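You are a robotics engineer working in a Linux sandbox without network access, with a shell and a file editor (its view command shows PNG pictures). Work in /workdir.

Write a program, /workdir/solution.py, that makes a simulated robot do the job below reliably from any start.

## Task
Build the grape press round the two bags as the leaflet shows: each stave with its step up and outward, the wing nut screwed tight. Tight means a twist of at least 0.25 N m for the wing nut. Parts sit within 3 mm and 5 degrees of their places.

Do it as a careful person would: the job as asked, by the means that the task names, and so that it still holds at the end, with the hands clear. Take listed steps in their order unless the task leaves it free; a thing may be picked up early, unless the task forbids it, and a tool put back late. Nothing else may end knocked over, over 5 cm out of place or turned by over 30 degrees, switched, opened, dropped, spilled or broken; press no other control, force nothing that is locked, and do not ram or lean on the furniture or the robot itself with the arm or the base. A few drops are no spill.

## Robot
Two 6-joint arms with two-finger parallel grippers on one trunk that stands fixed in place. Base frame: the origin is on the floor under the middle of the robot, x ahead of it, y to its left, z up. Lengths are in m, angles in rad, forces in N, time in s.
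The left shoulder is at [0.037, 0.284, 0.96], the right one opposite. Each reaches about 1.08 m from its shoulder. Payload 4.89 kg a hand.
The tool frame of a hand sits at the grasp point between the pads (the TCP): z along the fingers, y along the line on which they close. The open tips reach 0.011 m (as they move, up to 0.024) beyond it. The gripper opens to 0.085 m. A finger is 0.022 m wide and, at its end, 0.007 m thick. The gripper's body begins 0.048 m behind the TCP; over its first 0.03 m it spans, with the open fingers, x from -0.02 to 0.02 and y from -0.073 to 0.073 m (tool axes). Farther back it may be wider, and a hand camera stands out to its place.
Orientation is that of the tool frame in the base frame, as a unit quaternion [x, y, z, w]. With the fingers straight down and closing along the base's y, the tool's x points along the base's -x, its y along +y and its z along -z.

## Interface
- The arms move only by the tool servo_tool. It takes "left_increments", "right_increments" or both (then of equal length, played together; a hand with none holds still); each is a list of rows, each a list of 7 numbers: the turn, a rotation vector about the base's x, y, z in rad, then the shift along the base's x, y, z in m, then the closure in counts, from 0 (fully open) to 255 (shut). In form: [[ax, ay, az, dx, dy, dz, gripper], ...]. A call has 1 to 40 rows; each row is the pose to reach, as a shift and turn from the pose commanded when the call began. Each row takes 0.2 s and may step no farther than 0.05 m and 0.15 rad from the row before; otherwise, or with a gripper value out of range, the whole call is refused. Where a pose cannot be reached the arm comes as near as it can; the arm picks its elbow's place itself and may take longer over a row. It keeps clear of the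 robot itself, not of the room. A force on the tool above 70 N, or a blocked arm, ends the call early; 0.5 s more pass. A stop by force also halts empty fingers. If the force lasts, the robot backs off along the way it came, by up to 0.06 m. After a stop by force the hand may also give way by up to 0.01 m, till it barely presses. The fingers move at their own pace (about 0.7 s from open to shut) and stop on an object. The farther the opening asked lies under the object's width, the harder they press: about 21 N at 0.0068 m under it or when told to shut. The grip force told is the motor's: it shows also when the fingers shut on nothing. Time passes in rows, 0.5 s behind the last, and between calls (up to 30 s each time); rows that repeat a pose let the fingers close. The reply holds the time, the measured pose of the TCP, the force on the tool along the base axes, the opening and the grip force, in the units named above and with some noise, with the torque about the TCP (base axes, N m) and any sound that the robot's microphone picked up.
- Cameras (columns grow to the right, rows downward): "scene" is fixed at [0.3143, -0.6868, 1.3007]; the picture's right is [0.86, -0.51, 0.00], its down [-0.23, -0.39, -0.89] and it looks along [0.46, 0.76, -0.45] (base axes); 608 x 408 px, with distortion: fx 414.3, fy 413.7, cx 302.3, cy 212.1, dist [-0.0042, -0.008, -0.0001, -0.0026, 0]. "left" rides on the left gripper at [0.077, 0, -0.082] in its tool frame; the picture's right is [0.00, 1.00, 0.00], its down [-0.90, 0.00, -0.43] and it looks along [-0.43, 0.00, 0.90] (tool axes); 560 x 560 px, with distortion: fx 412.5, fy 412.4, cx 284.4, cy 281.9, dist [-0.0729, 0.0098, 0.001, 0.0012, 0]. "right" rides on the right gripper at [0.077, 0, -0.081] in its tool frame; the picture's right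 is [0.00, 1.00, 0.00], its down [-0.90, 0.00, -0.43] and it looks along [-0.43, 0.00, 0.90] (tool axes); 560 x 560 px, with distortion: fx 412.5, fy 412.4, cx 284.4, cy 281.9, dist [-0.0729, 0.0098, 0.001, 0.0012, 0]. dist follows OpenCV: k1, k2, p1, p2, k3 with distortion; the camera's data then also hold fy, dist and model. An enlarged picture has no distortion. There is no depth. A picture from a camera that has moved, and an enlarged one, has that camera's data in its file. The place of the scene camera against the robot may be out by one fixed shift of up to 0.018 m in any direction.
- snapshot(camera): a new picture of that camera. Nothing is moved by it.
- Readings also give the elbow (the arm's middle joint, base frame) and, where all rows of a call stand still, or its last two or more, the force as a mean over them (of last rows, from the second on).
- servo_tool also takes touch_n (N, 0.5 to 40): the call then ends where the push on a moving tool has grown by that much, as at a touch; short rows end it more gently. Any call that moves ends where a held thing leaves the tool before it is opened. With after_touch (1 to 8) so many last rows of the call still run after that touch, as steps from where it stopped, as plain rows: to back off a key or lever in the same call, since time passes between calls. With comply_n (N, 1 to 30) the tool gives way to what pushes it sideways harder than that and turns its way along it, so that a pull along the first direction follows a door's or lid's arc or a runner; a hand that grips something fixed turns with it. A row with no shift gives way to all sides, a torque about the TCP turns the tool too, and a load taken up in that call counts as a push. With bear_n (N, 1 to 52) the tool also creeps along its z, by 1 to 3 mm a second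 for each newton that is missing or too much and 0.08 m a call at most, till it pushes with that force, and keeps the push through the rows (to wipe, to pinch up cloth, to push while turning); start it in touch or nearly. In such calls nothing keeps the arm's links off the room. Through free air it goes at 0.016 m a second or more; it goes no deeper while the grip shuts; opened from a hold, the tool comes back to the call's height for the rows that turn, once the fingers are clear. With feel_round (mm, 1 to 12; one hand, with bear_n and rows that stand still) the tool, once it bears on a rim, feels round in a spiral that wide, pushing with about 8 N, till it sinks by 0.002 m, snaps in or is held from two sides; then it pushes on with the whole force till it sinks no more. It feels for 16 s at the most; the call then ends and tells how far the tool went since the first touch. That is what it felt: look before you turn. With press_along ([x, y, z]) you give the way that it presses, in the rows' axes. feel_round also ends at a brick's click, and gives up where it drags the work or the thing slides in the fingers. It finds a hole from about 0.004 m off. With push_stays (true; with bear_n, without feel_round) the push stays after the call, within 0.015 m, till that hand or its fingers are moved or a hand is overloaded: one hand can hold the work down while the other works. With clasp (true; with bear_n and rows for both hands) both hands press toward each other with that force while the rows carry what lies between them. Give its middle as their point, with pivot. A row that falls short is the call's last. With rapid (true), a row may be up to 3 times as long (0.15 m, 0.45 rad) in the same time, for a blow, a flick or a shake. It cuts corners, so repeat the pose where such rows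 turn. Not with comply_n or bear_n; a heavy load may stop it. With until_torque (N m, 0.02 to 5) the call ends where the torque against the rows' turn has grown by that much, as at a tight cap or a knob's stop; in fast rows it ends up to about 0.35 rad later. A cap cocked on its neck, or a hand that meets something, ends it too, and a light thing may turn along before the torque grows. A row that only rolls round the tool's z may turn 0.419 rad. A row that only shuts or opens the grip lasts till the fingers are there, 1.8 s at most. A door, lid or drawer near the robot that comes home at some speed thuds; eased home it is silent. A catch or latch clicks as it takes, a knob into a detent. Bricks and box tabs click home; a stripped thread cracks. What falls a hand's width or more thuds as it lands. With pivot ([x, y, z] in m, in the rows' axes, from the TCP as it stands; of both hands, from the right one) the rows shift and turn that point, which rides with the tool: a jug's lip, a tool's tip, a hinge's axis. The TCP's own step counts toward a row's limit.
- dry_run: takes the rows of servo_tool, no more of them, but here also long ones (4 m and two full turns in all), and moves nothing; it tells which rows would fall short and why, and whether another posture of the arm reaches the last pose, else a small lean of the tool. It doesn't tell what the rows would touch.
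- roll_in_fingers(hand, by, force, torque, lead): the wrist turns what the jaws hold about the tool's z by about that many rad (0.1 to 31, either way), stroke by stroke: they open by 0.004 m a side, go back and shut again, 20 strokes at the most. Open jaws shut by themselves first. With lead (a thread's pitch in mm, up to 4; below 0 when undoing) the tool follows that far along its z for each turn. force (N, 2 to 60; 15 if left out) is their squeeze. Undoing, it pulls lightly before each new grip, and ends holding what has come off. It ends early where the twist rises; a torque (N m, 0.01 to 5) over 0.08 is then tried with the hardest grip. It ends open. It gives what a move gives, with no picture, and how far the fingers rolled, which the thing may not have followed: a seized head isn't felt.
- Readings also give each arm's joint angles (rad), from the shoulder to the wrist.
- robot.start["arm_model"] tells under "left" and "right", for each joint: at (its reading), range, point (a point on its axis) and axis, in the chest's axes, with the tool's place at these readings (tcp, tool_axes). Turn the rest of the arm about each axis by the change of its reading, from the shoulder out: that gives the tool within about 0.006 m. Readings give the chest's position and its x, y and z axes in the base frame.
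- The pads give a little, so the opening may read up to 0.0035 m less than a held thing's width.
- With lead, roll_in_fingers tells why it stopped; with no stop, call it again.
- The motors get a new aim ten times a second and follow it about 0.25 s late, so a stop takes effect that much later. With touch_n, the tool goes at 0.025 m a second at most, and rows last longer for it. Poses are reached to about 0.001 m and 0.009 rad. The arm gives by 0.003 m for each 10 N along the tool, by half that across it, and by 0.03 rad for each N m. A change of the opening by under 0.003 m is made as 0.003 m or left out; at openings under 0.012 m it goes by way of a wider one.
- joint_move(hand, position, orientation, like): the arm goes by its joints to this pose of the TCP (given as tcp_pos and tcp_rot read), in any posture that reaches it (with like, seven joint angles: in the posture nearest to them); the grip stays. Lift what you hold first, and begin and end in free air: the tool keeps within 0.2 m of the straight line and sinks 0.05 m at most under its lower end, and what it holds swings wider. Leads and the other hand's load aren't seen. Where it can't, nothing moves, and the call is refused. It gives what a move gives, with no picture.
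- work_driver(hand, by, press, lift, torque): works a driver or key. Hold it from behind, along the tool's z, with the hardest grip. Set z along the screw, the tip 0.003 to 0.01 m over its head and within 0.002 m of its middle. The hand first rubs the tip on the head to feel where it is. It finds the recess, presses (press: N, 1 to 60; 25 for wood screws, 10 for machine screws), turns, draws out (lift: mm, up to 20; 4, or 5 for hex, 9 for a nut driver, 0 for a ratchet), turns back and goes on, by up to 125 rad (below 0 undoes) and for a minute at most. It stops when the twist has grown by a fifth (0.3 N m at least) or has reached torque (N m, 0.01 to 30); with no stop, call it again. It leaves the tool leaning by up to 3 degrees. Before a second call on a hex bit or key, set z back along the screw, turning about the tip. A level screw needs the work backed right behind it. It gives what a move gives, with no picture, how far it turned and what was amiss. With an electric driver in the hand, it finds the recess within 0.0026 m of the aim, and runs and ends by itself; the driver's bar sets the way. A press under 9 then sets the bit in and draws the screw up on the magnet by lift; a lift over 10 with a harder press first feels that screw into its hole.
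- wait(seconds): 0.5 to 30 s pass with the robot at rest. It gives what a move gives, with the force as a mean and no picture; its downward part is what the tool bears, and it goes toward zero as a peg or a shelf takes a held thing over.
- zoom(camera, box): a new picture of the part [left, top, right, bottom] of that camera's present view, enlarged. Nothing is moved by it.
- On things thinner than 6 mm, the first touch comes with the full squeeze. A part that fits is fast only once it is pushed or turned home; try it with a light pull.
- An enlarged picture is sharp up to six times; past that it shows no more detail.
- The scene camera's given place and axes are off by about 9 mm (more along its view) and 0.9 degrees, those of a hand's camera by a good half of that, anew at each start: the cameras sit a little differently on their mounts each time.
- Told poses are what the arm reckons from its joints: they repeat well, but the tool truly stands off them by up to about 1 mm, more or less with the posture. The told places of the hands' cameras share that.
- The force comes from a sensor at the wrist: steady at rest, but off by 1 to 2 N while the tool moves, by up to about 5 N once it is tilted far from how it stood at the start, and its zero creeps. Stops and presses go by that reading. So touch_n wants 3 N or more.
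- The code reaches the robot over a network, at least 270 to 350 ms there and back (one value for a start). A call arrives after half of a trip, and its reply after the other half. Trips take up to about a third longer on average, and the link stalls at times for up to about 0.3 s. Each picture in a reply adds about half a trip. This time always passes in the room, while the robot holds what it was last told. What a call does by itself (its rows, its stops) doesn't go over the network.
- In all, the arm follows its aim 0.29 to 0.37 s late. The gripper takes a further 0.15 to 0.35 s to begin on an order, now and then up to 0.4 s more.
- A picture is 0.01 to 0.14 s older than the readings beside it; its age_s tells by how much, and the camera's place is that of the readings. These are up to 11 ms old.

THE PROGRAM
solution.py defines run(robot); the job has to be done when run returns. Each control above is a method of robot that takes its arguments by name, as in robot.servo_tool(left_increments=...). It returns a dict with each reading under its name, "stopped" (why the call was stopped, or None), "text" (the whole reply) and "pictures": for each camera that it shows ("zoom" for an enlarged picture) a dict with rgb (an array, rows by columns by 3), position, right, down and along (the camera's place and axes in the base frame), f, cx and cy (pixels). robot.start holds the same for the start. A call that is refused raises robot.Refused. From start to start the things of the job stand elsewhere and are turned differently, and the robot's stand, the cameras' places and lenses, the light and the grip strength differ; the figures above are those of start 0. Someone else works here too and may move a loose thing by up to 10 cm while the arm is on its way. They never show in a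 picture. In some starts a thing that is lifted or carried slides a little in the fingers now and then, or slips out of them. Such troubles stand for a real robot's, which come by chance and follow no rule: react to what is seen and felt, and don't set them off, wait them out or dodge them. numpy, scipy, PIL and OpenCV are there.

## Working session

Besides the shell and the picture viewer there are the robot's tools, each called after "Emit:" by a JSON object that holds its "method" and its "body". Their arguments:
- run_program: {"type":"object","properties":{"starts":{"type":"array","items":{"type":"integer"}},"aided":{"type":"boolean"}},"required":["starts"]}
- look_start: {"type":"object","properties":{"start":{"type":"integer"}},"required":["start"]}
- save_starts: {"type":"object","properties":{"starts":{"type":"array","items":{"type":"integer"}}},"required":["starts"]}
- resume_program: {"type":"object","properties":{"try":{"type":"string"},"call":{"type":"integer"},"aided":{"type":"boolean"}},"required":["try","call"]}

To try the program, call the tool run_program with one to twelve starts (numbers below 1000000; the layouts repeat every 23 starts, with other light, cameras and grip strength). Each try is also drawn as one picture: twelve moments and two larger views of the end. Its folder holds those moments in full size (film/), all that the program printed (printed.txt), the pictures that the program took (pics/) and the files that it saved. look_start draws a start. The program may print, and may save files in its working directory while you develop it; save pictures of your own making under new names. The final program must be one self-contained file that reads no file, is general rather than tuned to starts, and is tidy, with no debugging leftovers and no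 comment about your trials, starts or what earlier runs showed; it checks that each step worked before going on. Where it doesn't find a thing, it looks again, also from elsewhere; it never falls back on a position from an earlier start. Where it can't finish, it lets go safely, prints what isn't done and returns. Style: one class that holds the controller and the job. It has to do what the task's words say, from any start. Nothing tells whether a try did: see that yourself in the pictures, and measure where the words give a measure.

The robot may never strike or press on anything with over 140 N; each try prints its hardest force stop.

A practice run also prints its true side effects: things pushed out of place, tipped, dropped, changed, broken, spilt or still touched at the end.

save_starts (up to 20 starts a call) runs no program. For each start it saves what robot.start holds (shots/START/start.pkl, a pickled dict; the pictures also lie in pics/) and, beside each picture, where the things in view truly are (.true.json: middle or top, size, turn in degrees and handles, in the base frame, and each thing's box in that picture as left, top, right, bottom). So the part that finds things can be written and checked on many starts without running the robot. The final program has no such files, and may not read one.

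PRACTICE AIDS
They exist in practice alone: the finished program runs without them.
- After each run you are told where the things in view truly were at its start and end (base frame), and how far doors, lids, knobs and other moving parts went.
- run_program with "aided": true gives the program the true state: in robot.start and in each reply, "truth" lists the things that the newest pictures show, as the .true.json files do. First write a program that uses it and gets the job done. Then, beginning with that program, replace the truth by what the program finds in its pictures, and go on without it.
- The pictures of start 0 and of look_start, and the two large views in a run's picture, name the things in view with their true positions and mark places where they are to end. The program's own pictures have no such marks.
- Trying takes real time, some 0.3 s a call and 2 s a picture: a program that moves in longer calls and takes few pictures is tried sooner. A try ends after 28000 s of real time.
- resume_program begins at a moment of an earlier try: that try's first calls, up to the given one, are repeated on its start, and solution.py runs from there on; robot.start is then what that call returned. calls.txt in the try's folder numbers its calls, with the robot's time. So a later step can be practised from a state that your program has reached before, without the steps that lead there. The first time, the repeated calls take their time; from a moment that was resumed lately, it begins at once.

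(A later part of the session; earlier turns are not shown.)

```bash
cd /workdir; cat dev/mock.py; cat dev/lib.py; cat dev/det.py; cat dev/inhand.py; cat dev/f.sh; nproc; ls runs | tail -30
```

```text
# A stand-in robot without physics, for finding code errors and collisions offline.
from lib import *
import lib,copy,time
G=GrapePress; P=G.pose; put=G.put
RGB={'press':(150,55,45),'nut':(150,55,45),'bag':(120,75,105),'hoop':(30,30,30),'stave':(190,145,85),'board':(170,115,60),'block':(110,75,50),'rack':(95,65,42),'hand':(25,25,25)}
class Refused(Exception): pass
class Mock:
    Refused=Refused
    def __init__(m,s,events=None):
        g,vs=surveyed(s); g.find_parts(vs[2:]); m.g=g; m.t=0; m.n=0; m.events=events or (lambda m,h:None); m.warned=set()
        m.press=g.press['left']; m.things=[Record(kind=t.kind,pose=t.pose) for t in g.things]
        st=load(f'/workdir/shots/{s}/start.pkl'); m.pic={h:{k:v for k,v in st['pictures'][h].items() if k!='rgb'} for h in HANDS}
        m.tool={h:P(st[h+'_tcp_pos'],turn=Rotation.from_quat(st[h+'_tcp_rot']).as_rotvec()) for h in HANDS}
        m.w={h:0.085 for h in HANDS}; m.held={h:None for h in HANDS}; m.tq={h:0 for h in HANDS}; m.rng=np.random.default_rng(s)
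        m.start=dict(st); m.start.update(m.reply(None)); m.start['pictures']={h:m.render(h) for h in HANDS}; m.cloud={}
    def reply(m,stop):
        r=dict(time_s=m.t,stopped=stop,text=stop or '')
        for h in HANDS:
            r.update({h+'_tcp_pos':list(m.tool[h][:3,3]),h+'_tcp_rot':list(Rotation.from_matrix(m.tool[h][:3,:3]).as_quat()),h+'_width':m.w[h],h+'_wrist_force':[0,0,0],h+'_wrist_torque':[0,0,m.tq[h]],h+'_grip_force':0})
        return r
    def all(m,but=None):
        out=[('press',p) for p in m.g.pieces('press',m.press)]
        return out+[(t.kind,p) for t in m.things if t is not but for p in m.g.pieces(t.kind,t.pose)]
    def render(m,h):
        C=m.tool[h]@m.g.mount[h]; pic=dict(m.pic[h]); pic.update(position=list(C[:3,3]),right=list(C[:3,0]),down=list(C[:3,1]),along=list(C[:3,2]),dist=[0]*5)
        f=np.array([pic['f'],pic.get('fy',pic['f'])]); c=np.array([pic['cx'],pic['cy']])
        u,v=np.meshgrid(np.arange(560),np.arange(560)); D=(np.dstack([(u-c[0])/f[0],(v-c[1])/f[1],np.ones((560,560))])@C[:3,:3].T).astype(np.float32)
        im=np.full((560,560,3),125,np.float32); Z=np.full((560,560),9,np.float32); eye=C[:3,3]
        items=m.all()+[('hand',put(m.tool[h],p)) for p in G.hand_shape(m.w[h])[:8]]
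        R=inv(m.press); rim,tan=G.socket_rims()
        for kind,p in items:
            L=(p-eye)@C[:3,:3]
            if L[:,2].min()<0.005: continue
            px=L[:,:2]/L[:,2:]*f+c; a=np.clip(px.min(0).astype(int),0,560); b=np.clip(px.max(0).astype(int)+2,0,560)
            if (b<=a).any(): continue
            E=np.unique(np.round(ConvexHull(p).equations,6),axis=0); S=np.s_[a[1]:b[1],a[0]:b[0]]
            sl=D[S]@E[:,:3].T.astype(np.float32); t=(-(E[:,3]+E[:,:3]@eye)).astype(np.float32)/np.where(sl==0,1e-9,sl)
            en=np.where(sl<0,t,-1); k=en.argmax(-1); t0=en.max(-1); hit=(t0<np.where(sl>0,t,9).min(-1))&(t0<Z[S])&(t0>0)
            col=np.array(RGB[kind])*(0.72+0.28*E[k[hit],:3]@[0.3,0.25,0.92])[:,None]
            if kind=='press':
                q=put(R,eye+D[S][hit]*t0[hit][:,None]); an=(np.arctan2(q[:,1],q[:,0])+np.pi/12)%(np.pi/6)-np.pi/12; r=np.hypot(q[:,0],q[:,1])*np.cos(an)
                col[(r<0.0526)&(q[:,2]<0.054)]*=0.75; col[(r<0.0075)&(q[:,2]>0.1)]=170
            Z[S][hit]=t0[hit]; im[S][hit]=col
        pic['rgb']=np.clip(cv2.GaussianBlur(im,(0,0),0.8)+m.rng.normal(0,1.5,im.shape),0,255).astype(np.uint8); return pic
    def snapshot(m,camera):
        m.n+=1; m.t+=0.4; r=m.reply(None); r['pictures']={camera:m.render(camera)} if camera in HANDS else {}; return r
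    def wait(m,seconds): m.n+=1; m.t+=seconds; return m.reply(None)
    def floor(m,t):
        c=m.g.middle(t.kind,t.pose); r=norm(c[:2]-m.press[:2,3])
        if r<0.07 and t.pose[2,2]>0.9: return dict(bag=FLOOR,stave=FLOOR,hoop=STEP_TOP,board=BAG_TOP,block=BATTEN_TOP,nut=getattr(t,'z',THREAD_TOP))[t.kind]
        if t.kind=='stave' and any(norm(s[:2,3]-c[:2])<0.005 for k in m.things if k.kind=='rack' for s in m.g.slots(k)): return RACK_FLOOR
        return 0
    def gap(m,t): return np.vstack(m.g.pieces(t.kind,t.pose))[:,2].min()-TABLE-m.floor(t)
    def grip(m,h,o):
        if o>m.w[h]+1e-4:
            if m.held[h]:
                t=m.held[h][0]; d=m.gap(t); t.pose=P((0,0,-d))@t.pose
                if d>0.004: print('MOCK let go of',t.kind,'%.0f mm up'%(d*1000))
            m.held[h]=None; m.w[h]=o; m.tq[h]=0
        elif not m.held[h] and o<m.w[h]:
            z=G.tip(m.w[h]); best=None
            for t in m.things:
                if t.kind=='rack' or norm(m.g.middle(t.kind,t.pose)-m.tool[h][:3,3])>0.12: continue
                if t.kind not in m.cloud: m.cloud[t.kind]=np.vstack([G.surface(p,0.002) for p in m.g.shapes[t.kind]])
                q=put(inv(m.tool[h])@t.pose,m.cloud[t.kind]); q=q[(abs(q[:,0])<0.011)&(q[:,2]<z)&(q[:,2]>z-0.038)&(abs(q[:,1])<m.w[h]/2)]
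                if len(q)>5 and (best is None or len(q)>len(best[1])): best=(t,q)
            if best and np.ptp(best[1][:,1])>o:
                t,q=best; m.w[h]=np.ptp(q[:,1])
                if not hasattr(t,'z'): t.pose=m.tool[h]@P((0,-(q[:,1].max()+q[:,1].min())/2,0))@inv(m.tool[h])@t.pose
                m.held[h]=(t,inv(m.tool[h])@t.pose)
            else: m.w[h]=o
    def check(m,h):
        T=m.tool[h]; st,ro,_=m.g.posture(h,T)
        if st>FULL_REACH+0.012 or abs(ro)>2.99: m.warn('reach %s %.3f %.2f'%(h,st,ro),'reach')
        if T[2,3]>1.08: return
        key=round(m.w[h],3)
        if key not in m.cloud: m.cloud[key]=np.vstack([G.surface(p,0.005 if p[:,2].max()>-0.08 else 0.02) for p in G.hand_shape(key)])
        t=m.held[h] and m.held[h][0]; sets=[('hand',put(T,m.cloud[key]))]
        if t: sets.append((t.kind,put(t.pose,m.cloud[t.kind][::7])))
        for name,q in sets:
            if q[:,2].min()<TABLE-0.0025: m.warn(name+' in table','table')
            q=q[q[:,2]<TABLE+0.21]
            for kind,p in m.all(t) if len(q) else []:
                if name!='hand' and (kind=='rack' and name=='stave' or kind=='press' and norm(m.g.middle(t.kind,t.pose)[:2]-m.press[:2,3])<0.07): continue
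                z=q[(q>p.min(0)).all(1)&(q<p.max(0)).all(1)]
                if len(z):
                    E=ConvexHull(p).equations; d=(z@E[:,:3].T+E[:,3]).max(1).min()
                    if d<-0.0012: m.warn('%s hits %s %.1f mm'%(name,kind,-d*1000),name+kind)
    def warn(m,text,key):
        if (m.n,key) not in m.warned: m.warned.add((m.n,key)); print('MOCK #%d'%m.n,text)
    def servo_tool(m,left_increments=None,right_increments=None,touch_n=None,rapid=False,bear_n=None,until_torque=None,**k):
        m.n+=1; m.t+=0.9; rows={h:np.array(r,float) for h,r in (('left',left_increments),('right',right_increments)) if r is not None}
        assert rows and len({len(r) for r in rows.values()})==1 and all(1<=len(r)<=40 for r in rows.values())
        assert until_torque is None or 0.02<=until_torque<=5
        for r in rows.values():
            d=np.diff(np.vstack([np.zeros(7),r]),axis=0)
            assert norm(d[:,:3],axis=1).max()<=(0.45 if rapid else 0.15) and norm(d[:,3:6],axis=1).max()<=(0.15 if rapid else 0.05) and 0<=r[:,6].min() and r[:,6].max()<=255
        S={h:m.tool[h].copy() for h in rows}; sink=0
        for i in range(len(next(iter(rows.values())))):
            dt=0.2
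            for h,r in rows.items():
                T=P(turn=r[i,:3])@S[h]; T[:3,3]=S[h][:3,3]+r[i,3:6]-(0,0,sink); old=m.tool[h]; m.tool[h]=T
                if touch_n: dt=max(dt,norm((T-old)[:3,3])/0.025)
                w=m.w[h]; m.grip(h,0.085*(1-r[i,6]/255)); dt+=0.7*(abs(w-m.w[h])>0.002 and np.allclose(T,old))
                if m.held[h]:
                    t,seat=m.held[h]; yaw=G.yaw_of(T@seat@inv(t.pose)); t.pose=T@seat
                    if t.kind=='nut' and bear_n:
                        dz=-yaw/2/np.pi*0.002; t.z=getattr(t,'z',THREAD_TOP)-dz; sink+=dz
                        if t.z<BLOCK_TOP: m.tq[h]=0.4; m.t+=dt; return m.reply('stopped in row %d: the torque has grown'%i)
                    elif m.gap(t)<-1e-4 and T[2,3]<old[2,3]:
                        up=P((0,0,-m.gap(t))); t.pose=up@t.pose; m.tool[h]=up@T
                        if not touch_n: m.warn('unguarded touch','touch')
                        return m.reply('stopped in row %d: the force on the tool changed by as much as was asked'%i)
                out=m.events(m,h)
                if out: return m.reply(out)
                if not np.allclose(T,old): m.check(h)
            m.t+=dt
        return m.reply(None)
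def go(s,tail='t_job.py',events=None):
    os.makedirs(f'/tmp/mock{s}',exist_ok=True); os.chdir(f'/tmp/mock{s}'); os.system('rm -f *.pkl')
    ns={}; src=''.join(open(f).read() for f in sorted(glob.glob('/workdir/src/[0-8]*.py')))+open('/workdir/dev/hooks.py').read()+open('/workdir/dev/'+tail).read()
    open('sol.py','w').write(src); exec(compile(src,'sol.py','exec'),ns); m=Mock(s,events); t0=time.time(); ns['run'](m)
    print('start',s,'sim %.0f s'%m.t,'calls',m.n,'real %.0f s'%(time.time()-t0),'in press',sum(norm(m.g.middle(t.kind,t.pose)[:2]-m.press[:2,3])<0.07 for t in m.things))
    return m
if __name__=='__main__':
    for s in sys.argv[1:]: go(int(s))
import glob,pickle,numpy as np,cv2,sys,os
def source(): return ''.join(open(f).read() for f in sorted(glob.glob('/workdir/src/[0-9]*.py')))
ns={}; exec(compile(source(),'sol','exec'),ns); globals().update(ns)
np.set_printoptions(precision=4,suppress=True,linewidth=170)
def load(f): return pickle.load(open(f,'rb'))
def bare(start):
    g=GrapePress.__new__(GrapePress); g.shapes=g.part_shapes(); g.mount={}; g.mount_error={h:np.eye(4) for h in HANDS}; g.calibrated=set(); g.grey={}; g.width={h:0.085 for h in HANDS}
    for h in HANDS:
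        T=g.pose(start[h+'_tcp_pos'],turn=Rotation.from_quat(start[h+'_tcp_rot']).as_rotvec()); g.mount[h]=inv(T)@g.told_camera(start['pictures'][h])
        g.balance([g.view_of(h,start['pictures'][h])])
    return g
def draw(g,v,items,scale=1,im=None):
    im=cv2.resize(np.clip(v.rgb,0,255).astype(np.uint8)[...,::-1],None,fx=scale,fy=scale,interpolation=cv2.INTER_CUBIC) if im is None else im
    for kind,T in items:
        P,n=g.outline(v,g.shapes[kind] if isinstance(kind,str) else kind,T)
        for u in g.project(v,g.put(T,P)): cv2.circle(im,tuple(np.round(((u+0.5)*scale-0.5)*16).astype(int)),10,(0,255,0),-1,cv2.LINE_AA,4)
    return im
import json
def truth(s):
    th={}
    for c in ('scene','left','right'):
        for t in json.load(open(f'/workdir/shots/{s}/pics/000_{c}.true.json'))['things']: th[(t['name'],tuple(t['centre']))]=t
    out=[]
    for t in th.values():
        k=t['name'].split()[-1]; off={'bag':0.0295,'board':0.0312}.get(k,0)
        T=GrapePress.pose((*t['centre'][:2],t['foot_top_z'][0]),np.radians(t['yaw']+(-90 if k=='stave' else 90)))@GrapePress.pose((-off,0,0)); out.append((k,T))
    return out
class FakeRobot:
    def __init__(s,start): s.start=start
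def surveyed(s):
    d=(glob.glob(f'/workdir/runs/00[78]_start{s}'))[0]
    g=GrapePress(FakeRobot(load(f'/workdir/shots/{s}/start.pkl')))
    g.mount_error,g.press,g.grey=load(d+'/cal.pkl'); g.calibrated=set(HANDS)
    if s==14:
        for h in HANDS: g.press[h]=g.press[h]@g.pose(yaw=2*np.pi/3)
    return g,[g.view_of(x['hand'],x['pic']) for x in map(load,sorted(glob.glob(d+'/v*.pkl')))]
SURVEYED=[0,1,2,3,4,5,6,7,8,10,11,13,14,18,19]
def revive(f):
    d=load(f); g=GrapePress.__new__(GrapePress); g.shapes=g.part_shapes(); g.clouds={}
    g.mount_error,g.press,g.grey,g.things,g.held,g.opening,g.calibrated,g.mount=(d[k] for k in 'err press grey things held opening calibrated mount'.split())
    g.shoulder=d.get('shoulder') or {'left':np.array([0.037,0.284,0.96]),'right':np.array([0.037,-0.284,0.96])}
    g.width={h:d.get('width',0.085) for h in HANDS}; g.tool={}
    if 'pic' not in d: return g,None
    v=g.view_of(d['hand'],d['pic']); g.tool[d['hand']]=v.tool
    return g,v
def six(T): return 'd%s r%s' % (np.round(T[:3, 3] * 1000, 1), np.round(np.degrees(GrapePress.turn_of(T)), 1))
from lib import *
import time
err={}
for s in SURVEYED:
    g,vs=surveyed(s); t0=time.time()
    g.find_parts(vs[2:]); t1=time.time()-t0
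    line=[]
    for k,T in truth(s):
        c=g.every(k)
        if not c: line.append('no '+k); continue
        t=min(c,key=lambda t:norm(g.middle(k,t.pose)-g.middle(k,T))); D=inv(T)@t.pose; a=np.degrees(g.yaw_of(D))
        if k=='hoop': a=(a+90)%180-90
        e=np.r_[(inv(T)@np.r_[g.middle(k,t.pose),1]-inv(T)@np.r_[g.middle(k,T),1])[:2]*1000,a]
        if abs(e).max()>4: line.append('%s %s'%(k,np.round(e,1)))
        else: err.setdefault(k,[]).append(e)
    print(s,'%.1fs'%t1,{k:len(g.every(k)) for k in COUNT if len(g.every(k))!=COUNT[k]},line)
for k,e in err.items(): print(k,len(e),np.mean(e,0),np.std(e,0))
from lib import *
import re
def cases(kind,runs='01[2-9]'):
    for d in sorted(glob.glob(f'/workdir/runs/{runs}_start*')+glob.glob('/workdir/runs/009_start*')*(runs=='01[2-9]')):
        for blk in open(d+'/log.txt').read().split('TAKE')[1:]:
            if blk.split()[1]==kind and 'held v' in blk:
                yield d,[int(n) for n in re.findall(r'held v(\d+)',blk)],re.search(r'lean \S+ slant \S+',blk).group(0)
if __name__=='__main__':
  for d,ns,tag in cases('bag'):
    g0,v0=revive(d+'/v%03d.pkl'%ns[0]); h=v0.hand; seat=g0.held[h].seat; out=[]
    for n in ns[:2]:
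        g,v=revive(d+'/v%03d.pkl'%n); held=g.held[h]; T=v.tool@seat; F=v.tool.copy(); F[:3,3]=(T@held.hold.bite)[:3,3]
        sl=getattr(held.hold,'slant',0)
        T2,s=g.fit([v],'bag',T,eval(sys.argv[1]),(16,10,5,3,2),g.surroundings(h,F[:3,3],held.part),frame=F)
        out.append(six(inv(F)@T2@inv(T)@F)+' %.2f'%s)
    print(d[-11:],'%+d'%np.sign(seat[0,3]),tag.replace('lean ','').replace('slant ',''),re.sub(' +',' ',' | '.join(out)))
f () 
{ 
    sed -e 's/stopped in row \([0-9]*\).*as was asked.*/TOUCH r\1/' -e "s/{'touch_n': \([0-9]*\)}/t\1/" -e "s/{'rapid': True}/R/" "$@" | cut -c1-190
}
2
008_start1
008_start10
008_start11
008_start13
008_start16
008_start18
008_start19
008_start3
008_start4
008_start6
008_start7
009_start1
009_start2
010_start11
010_start2
010_start3
010_start4
011_start4
012_start0
012_start1
012_start10
012_start14
012_start19
012_start2
012_start3
012_start4
012_start5
012_start6
012_start7
012_start8
```

View /workdir/start0/pics/000_scene.png

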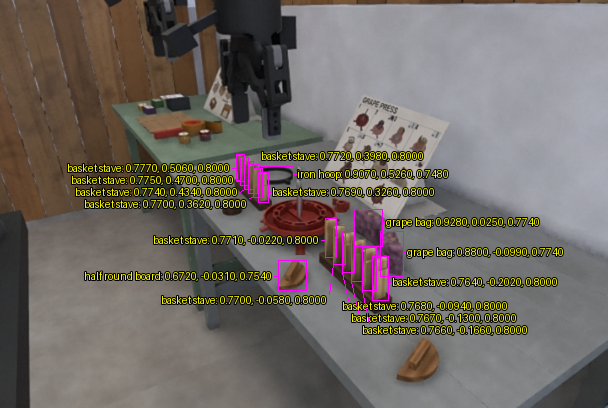

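```bash
cd /workdir/dev; export OMP_NUM_THREADS=1; time python3 det.py
```

```text
0 3.5s {} []
1 3.2s {} []
2 3.3s {} []
3 3.2s {} []
4 3.1s {} []
5 3.0s {} []
6 3.1s {} []
7 2.9s {} []
8 2.6s {} []
10 3.0s {} []
11 2.9s {} []
13 3.1s {} []
14 3.0s {} []
18 3.4s {} []
19 3.3s {} []
bag 30 [-0.1832  0.0909 -0.1038] [0.7737 0.6882 0.6485]
stave 180 [-0.1161 -0.0635  0.0604] [0.7655 0.6439 0.538 ]
hoop 15 [0.0395 0.1155 0.0195] [0.7945 0.9908 0.3408]
board 15 [ 0.2605 -0.0074  0.2655] [0.7598 0.5883 0.5344]
real	0m48.483s
user	0m49.387s
sys	0m1.669s
```

```bash
cd /workdir; . dev/f.sh; f runs/012_start8/log.txt | tail -150
```

```text
  took True moved d[-0.2 -0.5 -0. ] r[ 0.  -0.  -0.6] support 0.98
  #89 194.6s r R z304.4 miss [ 0.2  0.5 -0.3] [ 0.1 -0.3  0.1] F [ 0.  -0.3 -0.1] T [ 6.  0. -1.] w5.9 
  held v90 d[-0.1 -0.2  0.3] r[ 0.1 -0.5  0.3] origin [-0.9 -0.4  0.3] support 0.99
  #91 202.2s r t6 z168.9 miss [-0.1  0.7  0.3] [-0.1 -0.2 -0.3] F [-0.3 -0.5  0.2] T [ 8. -6.  0.] w5.9 
  held v92 d[-0.  -0.1  0.1] r[ 0.1 -0.3  0. ] origin [-0.6 -0.1  0. ] support 0.91
  press v92 d[0.  0.3 0. ] r[ 0. -0.  0.]
  #93 205.9s r t8 z143.9 miss [0.7 0.4 1.7] [0.2 0.1 0.2] F [-1.1 -0.5  5. ] T [ 0. -3.  0.] w5.9 
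  #94 208.9s r  z185.9 miss [ 0.2 -0.1 -3. ] [-0.  0.  0.] F [ 0.2 -0.4 -0.6] T [ 6.  3. -1.] w12.9 
  press v95 d[0.1 0.3 0. ] r[0. 0. 0.]
  seated 1.00 d[ 0.2 -0.   0. ] r[ 0.3 -0.2  0.4]
TAKE #95 stave [ 839. -166.] right cost 2.6 bite [-2.  0. 94.] lean 4 slant 0 to d[ 52.8 -30.5  34. ] r[  0.   0. -30.]
  #96 212.2s r R z169.5 miss [0.3 0.3 0.3] [-0.2  0.1  0.1] F [-0.4 -0.5  0.2] T [ 8. -4.  1.] w25.9 
  #98 216.1s r t6 z116.7 miss [0.3 0.2 0. ] [ 0.1 -0.2 -0.1] F [-0.5 -0.3  0.7] T [ 3. -4. -1.] w25.9 
  #99 218.2s r  z116.9  F [-0.1 -0.4  0.7] T [3. 2. 0.] w5.9 
  #100 220.0s r  z147.0 miss [ 0.3 -1.   0.1] [0.1 0.  0. ] F [-0.2  0.1 -0.6] T [ 0. -2. -1.] w5.9 
  took True moved d[-0.1 -0.3 -0. ] r[ 0.  -0.  -0.8] support 1.00
  #101 222.9s r R z305.3 miss [-0.4  1.1 -0.1] [-0.2 -0.   0.1] F [-0.1  0.5 -0.6] T [-6. -3. -3.] w5.9 
  held v102 d[-0.7 -0.3  0.3] r[-0.1 -0.2 -0.1] origin [-1.  -0.1  0.3] support 0.99
  #103 230.5s r t6 z169.2 miss [ 0.8 -0.1 -0.4] [0.3 0.1 0.1] F [-0.8 -0.2  0. ] T [ 4. -9.  1.] w5.9 
  held v104 d[-0.1  0.   0.1] r[ 0.1 -0.1  0.2] origin [-0.2 -0.1  0.1] support 0.98
  press v104 d[ 0.1  0.3 -0. ] r[-0.  0. -0.]
  #105 233.9s r t8 z144.6 miss [-0.2  0.8  1.4] [-0.  -0.2 -0. ] F [-0.3  0.5  1.4] T [-6. -4.  0.] w5.9 
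  #106 236.5s r  z188.4 miss [ 0.   0.2 -1.2] [-0.3  0.3 -0.1] F [-0.2 -0.5 -0.3] T [ 8. -6. -3.] w12.9 
  press v107 d[-0.1  0.2  0. ] r[0. 0. 0.]
  seated 1.00 d[ 0.3  0.2 -0.1] r[ 0.4 -0.1 -0.2]
TAKE #107 stave [781. 184.] left cost 1.8 bite [-2.  0. 94.] lean 4 slant 0 to d[61.  0. 34.] r[0. 0. 0.]
  #108 240.8s l R z155.8 miss [ 0.4 -0.3  0.1] [-0.2  0.1  0.2] F [-1.4  0.3 -0.4] T [ -1. -20.   0.] w25.5 
  #108 240.8s r R z360.0 miss [0.1 0.  0. ] [ 0.2 -0.3 -0.3] F [ 0.   0.2 -0.1] T [ 0.  3. -1.] w12.9 
  #110 244.2s l t6 z116.0 miss [ 0.   0.2 -0.7] [ 0.1 -0.2 -0.4] F [ 0.5 -0.7 -0.1] T [12.  8.  3.] w25.5 
  #111 246.1s l  z116.2  F [ 0.7 -0.3  0. ] T [ 7. 12.  4.] w5.9 
  #112 248.0s l  z146.3 miss [ 0.  -0.1  0.1] [0.  0.1 0. ] F [ 0.4  0.1 -0.9] T [2. 5. 0.] w5.9 
  took True moved d[ 0.4  0.9 -0. ] r[-0.   0.   0.5] support 0.99
  #113 251.2s l R z304.8 miss [-0.7  0.1 -0.2] [0.2 0.2 0.1] F [-0.6  0.1 -0.4] T [-1. -5.  3.] w5.9 
  held v114 d[-0.1 -0.   0.6] r[-0.  -0.5  0. ] origin [-0.9  0.1  0.6] support 0.94
  #115 258.7s l t6 z169.8 miss [ 0.6 -0.2  0.5] [-0.2 -0.4  0.1] F [-0.5  0.4  0.1] T [-3. -5.  1.] w5.9 
  held v116 d[-0.2  0.1  0.1] r[0.1 0.1 0. ] origin [ 0.  -0.   0.1] support 0.98
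  press v116 d[-0.2 -0.1 -0. ] r[-0.  0.  0.]
  #117 262.4s l t8 z144.3 miss [0.2 0.6 1.4] [-0.2 -0.2  0.1] F [-0.4  0.9  1.5] T [-9.  0.  3.] w5.9 
  #118 265.1s l  z187.7 miss [ 0.1 -0.2 -1.6] [0.1 0.4 0.1] F [ 0.1  0.5 -0.8] T [-7.  4.  1.] w12.9 
  press v119 d[-0.2  0.  -0. ] r[-0. -0.  0.]
  seated 0.98 d[-0.   0.1 -0.2] r[-0.3  0.3  0.1]
TAKE #119 stave [780. 221.] left cost 1.5 bite [-2.  0. 94.] lean 4 slant 0 to d[52.8 30.5 34. ] r[ 0.  0. 30.]
  #120 269.0s l R z169.2 miss [0.4 0.6 0. ] [-0.1 -0.2 -0.3] F [ 0.3  0.2 -0.5] T [1. 6. 3.] w25.9 
  #122 272.8s l t6 z117.5 miss [ 0.7 -0.2  0.8] [-0.1 -0.2 -0.1] F [ 0.   0.  -0.6] T [2. 1. 3.] w25.9 
  #123 274.6s l  z117.4  F [ 0.1 -0.2 -0.9] T [4. 2. 2.] w5.9 
  #124 276.4s l  z146.9 miss [-0.1  0.  -0.5] [-0. -0.  0.] F [-0.1 -0.1 -0.5] T [4. 0. 1.] w5.9 
  took True moved d[ 0.5  0.8 -0. ] r[-0.  -0.   0.4] support 1.00
  #125 279.2s l R z306.7 miss [ 0.2 -0.4  0.3] [ 0.2 -0.1 -0.3] F [-0.5  0.5  0.1] T [-5. -6.  2.] w5.9 
  held v126 d[-0.5  0.1  0.6] r[ 0.1 -0.5  0.1] origin [-1.4  0.   0.7] support 0.98
  #127 286.7s l t6 z170.2 miss [ 0.1  0.6 -0.3] [-0.1  0.4  0.3] F [-0.4 -0.1 -0.1] T [ 0. -3.  2.] w5.9 
  held v128 d[-0.1 -0.1  0.1] r[-0.1  0.2 -0. ] origin [0.1 0.  0. ] support 0.99
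  press v128 d[-0.2 -0.2 -0. ] r[-0.  0. -0.]
  #129 290.2s l t8 z145.3 miss [0.4 0.3 1.3] [-0.  -0.3 -0.2] F [-0.7  0.2  1.5] T [ 1. -7.  4.] w5.9 
  #130 292.9s l  z189.1 miss [-0.4  0.  -1.2] [0. 0. 0.] F [-0.5 -0.4  0.1] T [ 8. -4.  2.] w12.9 
  press v131 d[-0.1 -0.2 -0. ] r[-0.  0. -0.]
  seated 0.99 d[ 0.  -0.4 -0.1] r[-0.3  0.1 -0.1]
TAKE #131 stave [780. 257.] left cost 1.5 bite [-2. -0. 94.] lean 4 slant 0 to d[30.5 52.8 34. ] r[ 0.  0. 60.]
  #132 296.4s l R z169.5 miss [ 0.1 -0.2  0.3] [-0.3 -0.1  0.1] F [-0.1 -0.3  0.2] T [4. 0. 2.] w25.9 
  #134 300.1s l t6 z116.9 miss [-0.3 -0.1  0.2] [-0.3 -0.   0.3] F [-0.3  0.2  0. ] T [ 0. -3.  3.] w25.9 
  #135 301.9s l  z117.0  F [-0.5  0.  -0.4] T [ 3. -5.  4.] w5.9 
  #136 303.7s l  z146.7 miss [ 0.2  0.  -0.3] [-0. -0.  0.] F [-0.7 -0.4 -0.8] T [  9. -11.  -1.] w5.9 
  took True moved d[ 0.4  0.4 -0. ] r[-0.  -0.  -0.4] support 0.97
  #137 306.4s l R z305.8 miss [-0.1 -0.2 -0.2] [-0.3  0.1  0.2] F [-0.7  0.4 -0.4] T [-4. -7.  2.] w5.9 
  held v138 d[-0.5  0.1  0.7] r[ 0.3 -0.4  0. ] origin [-1.1 -0.3  0.8] support 0.91
  #139 313.7s l t6 z170.9 miss [ 0.6 -0.1  0.7] [-0.2  0.2  0. ] F [-0.3  0.3 -0.6] T [-3. -3.  1.] w5.9 
  held v140 d[0.  0.  0.1] r[-0.2  0.1  0. ] origin [0.2 0.3 0.1] support 0.98
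  press v140 d[-0.1  0.  -0. ] r[-0.   0.   0.1]
  #141 317.6s l t8 z145.2 miss [-0.   0.2  1.4] [ 0.2 -0.2 -0.5] F [-1.   0.1  3.1] T [ 1. -3.  1.] w5.9 
  #142 320.2s l  z188.6 miss [-0.5  0.2 -1.6] [ 0.  0. -0.] F [ 0.2 -0.3  0.3] T [6. 4. 1.] w12.9 
  press v143 d[-0.1 -0.1 -0. ] r[ 0. -0.  0.]
  seated 0.97 d[-0.  -0.2 -0.3] r[-0.2  0.1 -0.4]
TAKE #143 stave [781. 293.] left cost 1.6 bite [-2.  0. 94.] lean 4 slant 0 to d[ 0. 61. 34.] r[ 0.  0. 90.]
  #144 323.8s l R z169.2 miss [0.3 0.6 0. ] [-0.3 -0.2  0. ] F [ 0.2 -0.1 -0.2] T [3. 5. 2.] w25.9 
  #146 327.7s l t6 z116.7 miss [ 0.4 -0.2  0. ] [0.1 0.1 0.2] F [-0.5  0.3 -0.1] T [-2. -5.  3.] w25.9 
  #147 329.5s l  z116.6  F [-0.7  0.2  0. ] T [ 0. -7.  2.] w5.9 
  #148 331.4s l  z146.6 miss [-0.1 -0.1  0. ] [ 0. -0. -0.] F [ 0.1  0.2 -0.3] T [2. 3. 0.] w5.9 
  took True moved d[ 0.   0.8 -0. ] r[-0.   0.  -0.2] support 0.99
  #149 334.2s l R z305.8 miss [-0.3 -0.3  0.2] [ 0.1 -0.  -0.2] F [-0.3 -0.2 -0.5] T [ 7. -3.  1.] w5.9 
  held v150 d[-0.1  0.1  0.5] r[ 0.1 -0.5  0.1] origin [-0.9 -0.1  0.6] support 0.91
  #151 341.7s l t6 z169.6 miss [ 0.7  0.3 -0. ] [-0.2 -0.  -0.2] F [ 0.7 -0.4 -0.3] T [ 9. 10.  2.] w5.9 
  held v152 d[-0.2 -0.   0.1] r[-0.1  0.1  0. ] origin [0.  0.2 0.1] support 0.98
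  press v152 d[ 0.2 -0.1  0. ] r[-0. -0.  0.]
  #153 345.6s l t8 z144.4 miss [-0.1 -0.3  1.2] [-0.1  0.   0.2] F [-0.2  0.3  0.9] T [-4. -2.  2.] w5.9 TOUCH r10
  #154 348.0s l  z189.8 miss [-0.5  0.4  0.4] [ 0.  0. -0.] F [-0.2 -0.4 -1. ] T [ 8. -1.  0.] w12.9 
  press v155 d[ 0.2 -0.1 -0. ] r[-0. -0.  0.]
  seated 0.99 d[ 0.1  0.2 -0. ] r[-0.  -0.2  0.5]
TAKE #155 stave [781. 329.] left cost 1.4 bite [-2.  0. 94.] lean 4 slant 0 to d[-30.5  52.8  34. ] r[  0.   0. 120.]
  #156 351.5s l R z169.3 miss [-0.5 -0.   0.1] [0.4 0.1 0.1] F [-0.5 -0.2  0.3] T [ 6. -6.  0.] w25.9 
  #158 355.4s l t6 z116.7 miss [ 0.5 -0.1  0. ] [-0.1 -0.2 -0. ] F [ 0.1 -0.1 -0.3] T [4. 1. 3.] w25.9 
  #159 357.0s l  z117.0  F [ 0.1  0.4 -0.3] T [-1.  2.  3.] w5.9 
  #160 358.9s l  z146.5 miss [-0.3 -0.3 -0.5] [ 0.  0. -0.] F [-0.1 -0.4 -1. ] T [ 8. -3. -1.] w5.9 
  took True moved d[ 0.3  0.6 -0. ] r[-0.   0.  -0.8] support 0.98
  #161 362.0s l R z305.8 miss [ 0.2  0.  -0.2] [-0.2  0.  -0.3] F [-0.2  0.6 -0.5] T [-6. -2. -2.] w5.9 
  held v162 d[-0.5 -0.   0.6] r[ 0.1 -0.4 -0. ] origin [-1.1 -0.1  0.7] support 0.96
  #163 369.5s l t6 z170.6 miss [0.8 0.1 0.5] [-0.1  0.1  0.2] F [-0.2 -0.4 -0.2] T [10. -4.  1.] w5.9 
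  held v164 d[-0.2  0.1  0.2] r[0.  0.2 0. ] origin [0.  0.1 0.2] support 0.99
  press v164 d[ 0.1 -0.1  0. ] r[-0. -0.  0.]
  #165 373.1s l t8 z144.8 miss [ 0.4 -0.1  1. ] [-0.   0.2  0.1] F [0.1 0.7 3.7] T [-4.  8.  0.] w5.9 
  #166 375.7s l  z188.5 miss [-0.5  0.1 -1.3] [-0.1 -0.1 -0. ] F [-0.1 -0.2 -0.7] T [ 8. -2.  0.] w12.9 
  press v167 d[ 0.1 -0.   0. ] r[-0. -0.  0.]
  seated 0.93 d[ 0.   0.2 -0. ] r[-0.2  0.2  0. ]
TAKE #167 stave [781. 365.] left cost 1.5 bite [-2. -0. 94.] lean 4 slant 0 to d[-52.8  30.5  34. ] r[  0.   0. 150.]
  #168 379.3s l R z169.4 miss [ 0.2 -0.5  0.2] [ 0.4 -0.2 -0.2] F [ 0.2 -0.5 -0.1] T [10.  6.  3.] w25.9 
  #170 383.2s l t6 z116.8 miss [-0.1  0.1  0.1] [-0.2 -0.1 -0.1] F [ 0.   0.3 -0.1] T [-1.  0.  1.] w25.9 
  #171 385.0s l  z116.9  F [0.3 0.  0. ] T [4. 4. 1.] w5.9 
  #172 386.8s l  z147.1 miss [0.  0.  0.2] [0. 0. 0.] F [-0.5  0.2 -1.2] T [ 1. -6. -1.] w5.9 
  took True moved d[-0.   0.4 -0. ] r[-0.  -0.  -0.4] support 0.97
  #173 390.0s l R z306.0 miss [-0.7 -0.4  0.1] [-0.3  0.  -0.2] F [-0.4  0.5  0. ] T [-1. -1.  2.] w5.9 
  held v174 d[-0.2  0.1  0.9] r[-0.  -0.4  0. ] origin [-0.8  0.2  0.9] support 0.97
  #175 397.4s l t6 z169.8 miss [ 1.1  0.1 -0.5] [0.1 0.  0.3] F [ 0.  -0.1 -0.8] T [ 4.  1. -1.] w5.9 
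  held v176 d[-0.2  0.1  0.2] r[0.2 0.1 0. ] origin [-0.  -0.2  0.2] support 0.99
  press v176 d[-0.1  0.1 -0. ] r[ 0. -0.  0.]
  #177 400.9s l t8 z144.9 miss [ 0.2 -0.3  0.9] [-0.1 -0.1  0.2] F [-0.4 -0.4  1.2] T [ 8. -2.  2.] w5.9 
  #178 403.5s l  z189.4 miss [-0.3  0.  -0.5] [ 0. -0.  0.] F [-0.9 -0.1 -0.5] T [  7. -11.  -1.] w12.9 
  press v179 d[-0.1  0.2  0. ] r[ 0. -0.  0.]
  seated 0.94 d[-0.2  0.1 -0.1] r[-0.1  0.1 -0. ]
TAKE #179 stave [ 841. -202.] right cost 1.9 bite [-2.  0. 94.] lean 4 slant 0 to d[-61.   0.  34.] r[  0.   0. 180.]
  #180 407.5s r R z168.7 miss [ 0.2 -0.2 -0.5] [0.1 0.2 0. ] F [-0.1 -0.3  0.3] T [ 5. -2. -2.] w25.9 
  #180 407.5s l R z359.6 miss [-0.3 -0.5 -0.4] [ 0.2 -0.3  0.1] F [-0.4 -1.  -0.1] T [16. -5.  1.] w12.9 
  #182 411.3s r t6 z116.3 miss [ 0.2  0.3 -0.4] [-0.4 -0.1  0.4] F [ 0.3 -0.7  0.7] T [ 9.  3. -2.] w25.9 
  #183 413.2s r  z116.3  F [ 0.3 -0.5  0.7] T [ 8.  3. -2.] w5.9 
  #184 414.9s r  z146.7 miss [-0.2 -0.2  0.4] [-0.  0. -0.] F [ 0.3 -0.4 -0.3] T [ 5.  5. -3.] w5.9 
  took True moved d[-0.1 -0.2 -0. ] r[ 0.   0.  -0.3] support 0.99
  #185 418.1s r R z305.2 miss [-0.2 -0.1 -0.1] [-0.  -0.3 -0.4] F [-1.  -0.7 -1.1] T [ 11. -13.  -2.] w5.9 
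  held v186 d[ 0.  -0.1  2.1] r[0.1 0.  0.3] origin [ 0.1 -0.3  2.1] support 0.99
  #187 425.6s r t6 z170.8 miss [ 0.3 -0.1 -0.1] [-0.  -0.2  0.1] F [ 0.  -0.4 -0.1] T [ 3.  2. -3.] w5.9 
  held v188 d[-0.  -0.2 -0.1] r[-0.  -0.9  0.1] origin [-1.5 -0.2 -0.2] support 0.89
  press v188 d[-0.2 -0.4  0. ] r[ 0. -0.  0.]
  #189 428.7s r t8 z166.3 miss [-0.7 -0.2 22. ] [-0.2  0.3  0.1] F [-0.5 -0.2  0.7] T [  9. -11.  -2.] w5.9 TOUCH r8
  #190 430.2s r t25 z171.0 miss [-0.3  0.1  0.2] [ 0.  -0.1 -0.3] F [0.2 0.  0. ] T [ 0.  2. -3.] w5.9 
  held v191 d[ 0.  -0.   0.1] r[ 0.1 -0.3  0. ] origin [-0.5 -0.2  0.1] support 0.89
  press v191 d[-0.2 -0.4  0. ] r[ 0. -0.  0.]
  #192 433.1s r t8 z166.0 miss [-0.6 -0.1 21.6] [-0.3  0.1  0.2] F [-0.1  0.6  1.2] T [-1. -4.  0.] w5.9 TOUCH r7
  #193 434.5s r t25 z170.7 miss [ 0.1  0.3 -0.2] [-0.1 -0.3 -0.3] F [ 0.1 -0.5 -0.6] T [ 5.  1. -1.] w5.9 
  held v194 d[-0.  -0.  -0.1] r[-0.1 -0.5  0. ] origin [-0.8  0.1 -0.2] support 0.94
  press v194 d[-0.1 -0.3  0. ] r[ 0. -0.  0.]
  #195 437.8s r t8 z165.9 miss [-2.3 -0.4 21.7] [0.  0.  0.2] F [ 0.2 -0.3  0.7] T [ 8.  0. -1.] w5.9 TOUCH r8
  #196 439.4s r t25 z170.5 miss [ 0.  -0.1 -0.2] [-0.1 -0.  -0.2] F [-0.6  0.  -0.3] T [ 1. -7. -1.] w5.9 
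  held v197 d[-0. -0.  0.] r[ 0.  -0.4  0. ] origin [-0.6 -0.1 -0. ] support 1.00
  press v197 d[-0.1 -0.2  0. ] r[ 0. -0.  0.]
  #198 442.3s r t8 z165.9 miss [-0.1  0.2 21.6] [0.  0.3 0.2] F [-0.5 -0.6  1.1] T [11.  1.  0.] w5.9 TOUCH r7
  #199 443.7s r t25 z170.6 miss [ 0.   0.  -0.2] [-0.1 -0.3  0.2] F [-0.2 -0.5 -0.1] T [ 5. -2. -1.] w5.9 
  held v200 d[ 0.1  0.  -0.1] r[-0.   0.1 -0.1] origin [ 0.2  0.1 -0. ] support 0.97
  press v200 d[-0.1 -0.3  0. ] r[ 0. -0.  0.]
  #201 446.8s r t8 z165.6 miss [-0.3 -1.4 21.4] [ 0.2  0.2 -0.3] F [-1.   0.1  1.1] T [  5. -16.  -1.] w5.9 TOUCH r8
  #202 448.2s r t25 z170.5 miss [-0.2  0.1 -0.2] [-0.4  0.   0.2] F [ 0.  -0.6  0. ] T [ 8.  0. -1.] w5.9 
  held v203 d[-0.   0.  -0.1] r[ 0.1 -0.1  0. ] origin [-0.3 -0.2 -0.1] support 1.00
  press v203 d[-0.1 -0.5 -0. ] r[0. 0. 0.]
  #204 451.4s r t8 z165.6 miss [-0.8  1.2 21.5] [-0.   0.4 -0.3] F [-0.4 -0.2  1.3] T [ 4. -9. -1.] w5.9 TOUCH r8
  #205 452.9s r t25 z170.4 miss [ 0.1 -0.  -0.2] [-0.2 -0.2 -0.2] F [-0.3 -0.5 -0.3] T [ 7. -3. -3.] w5.9 
```

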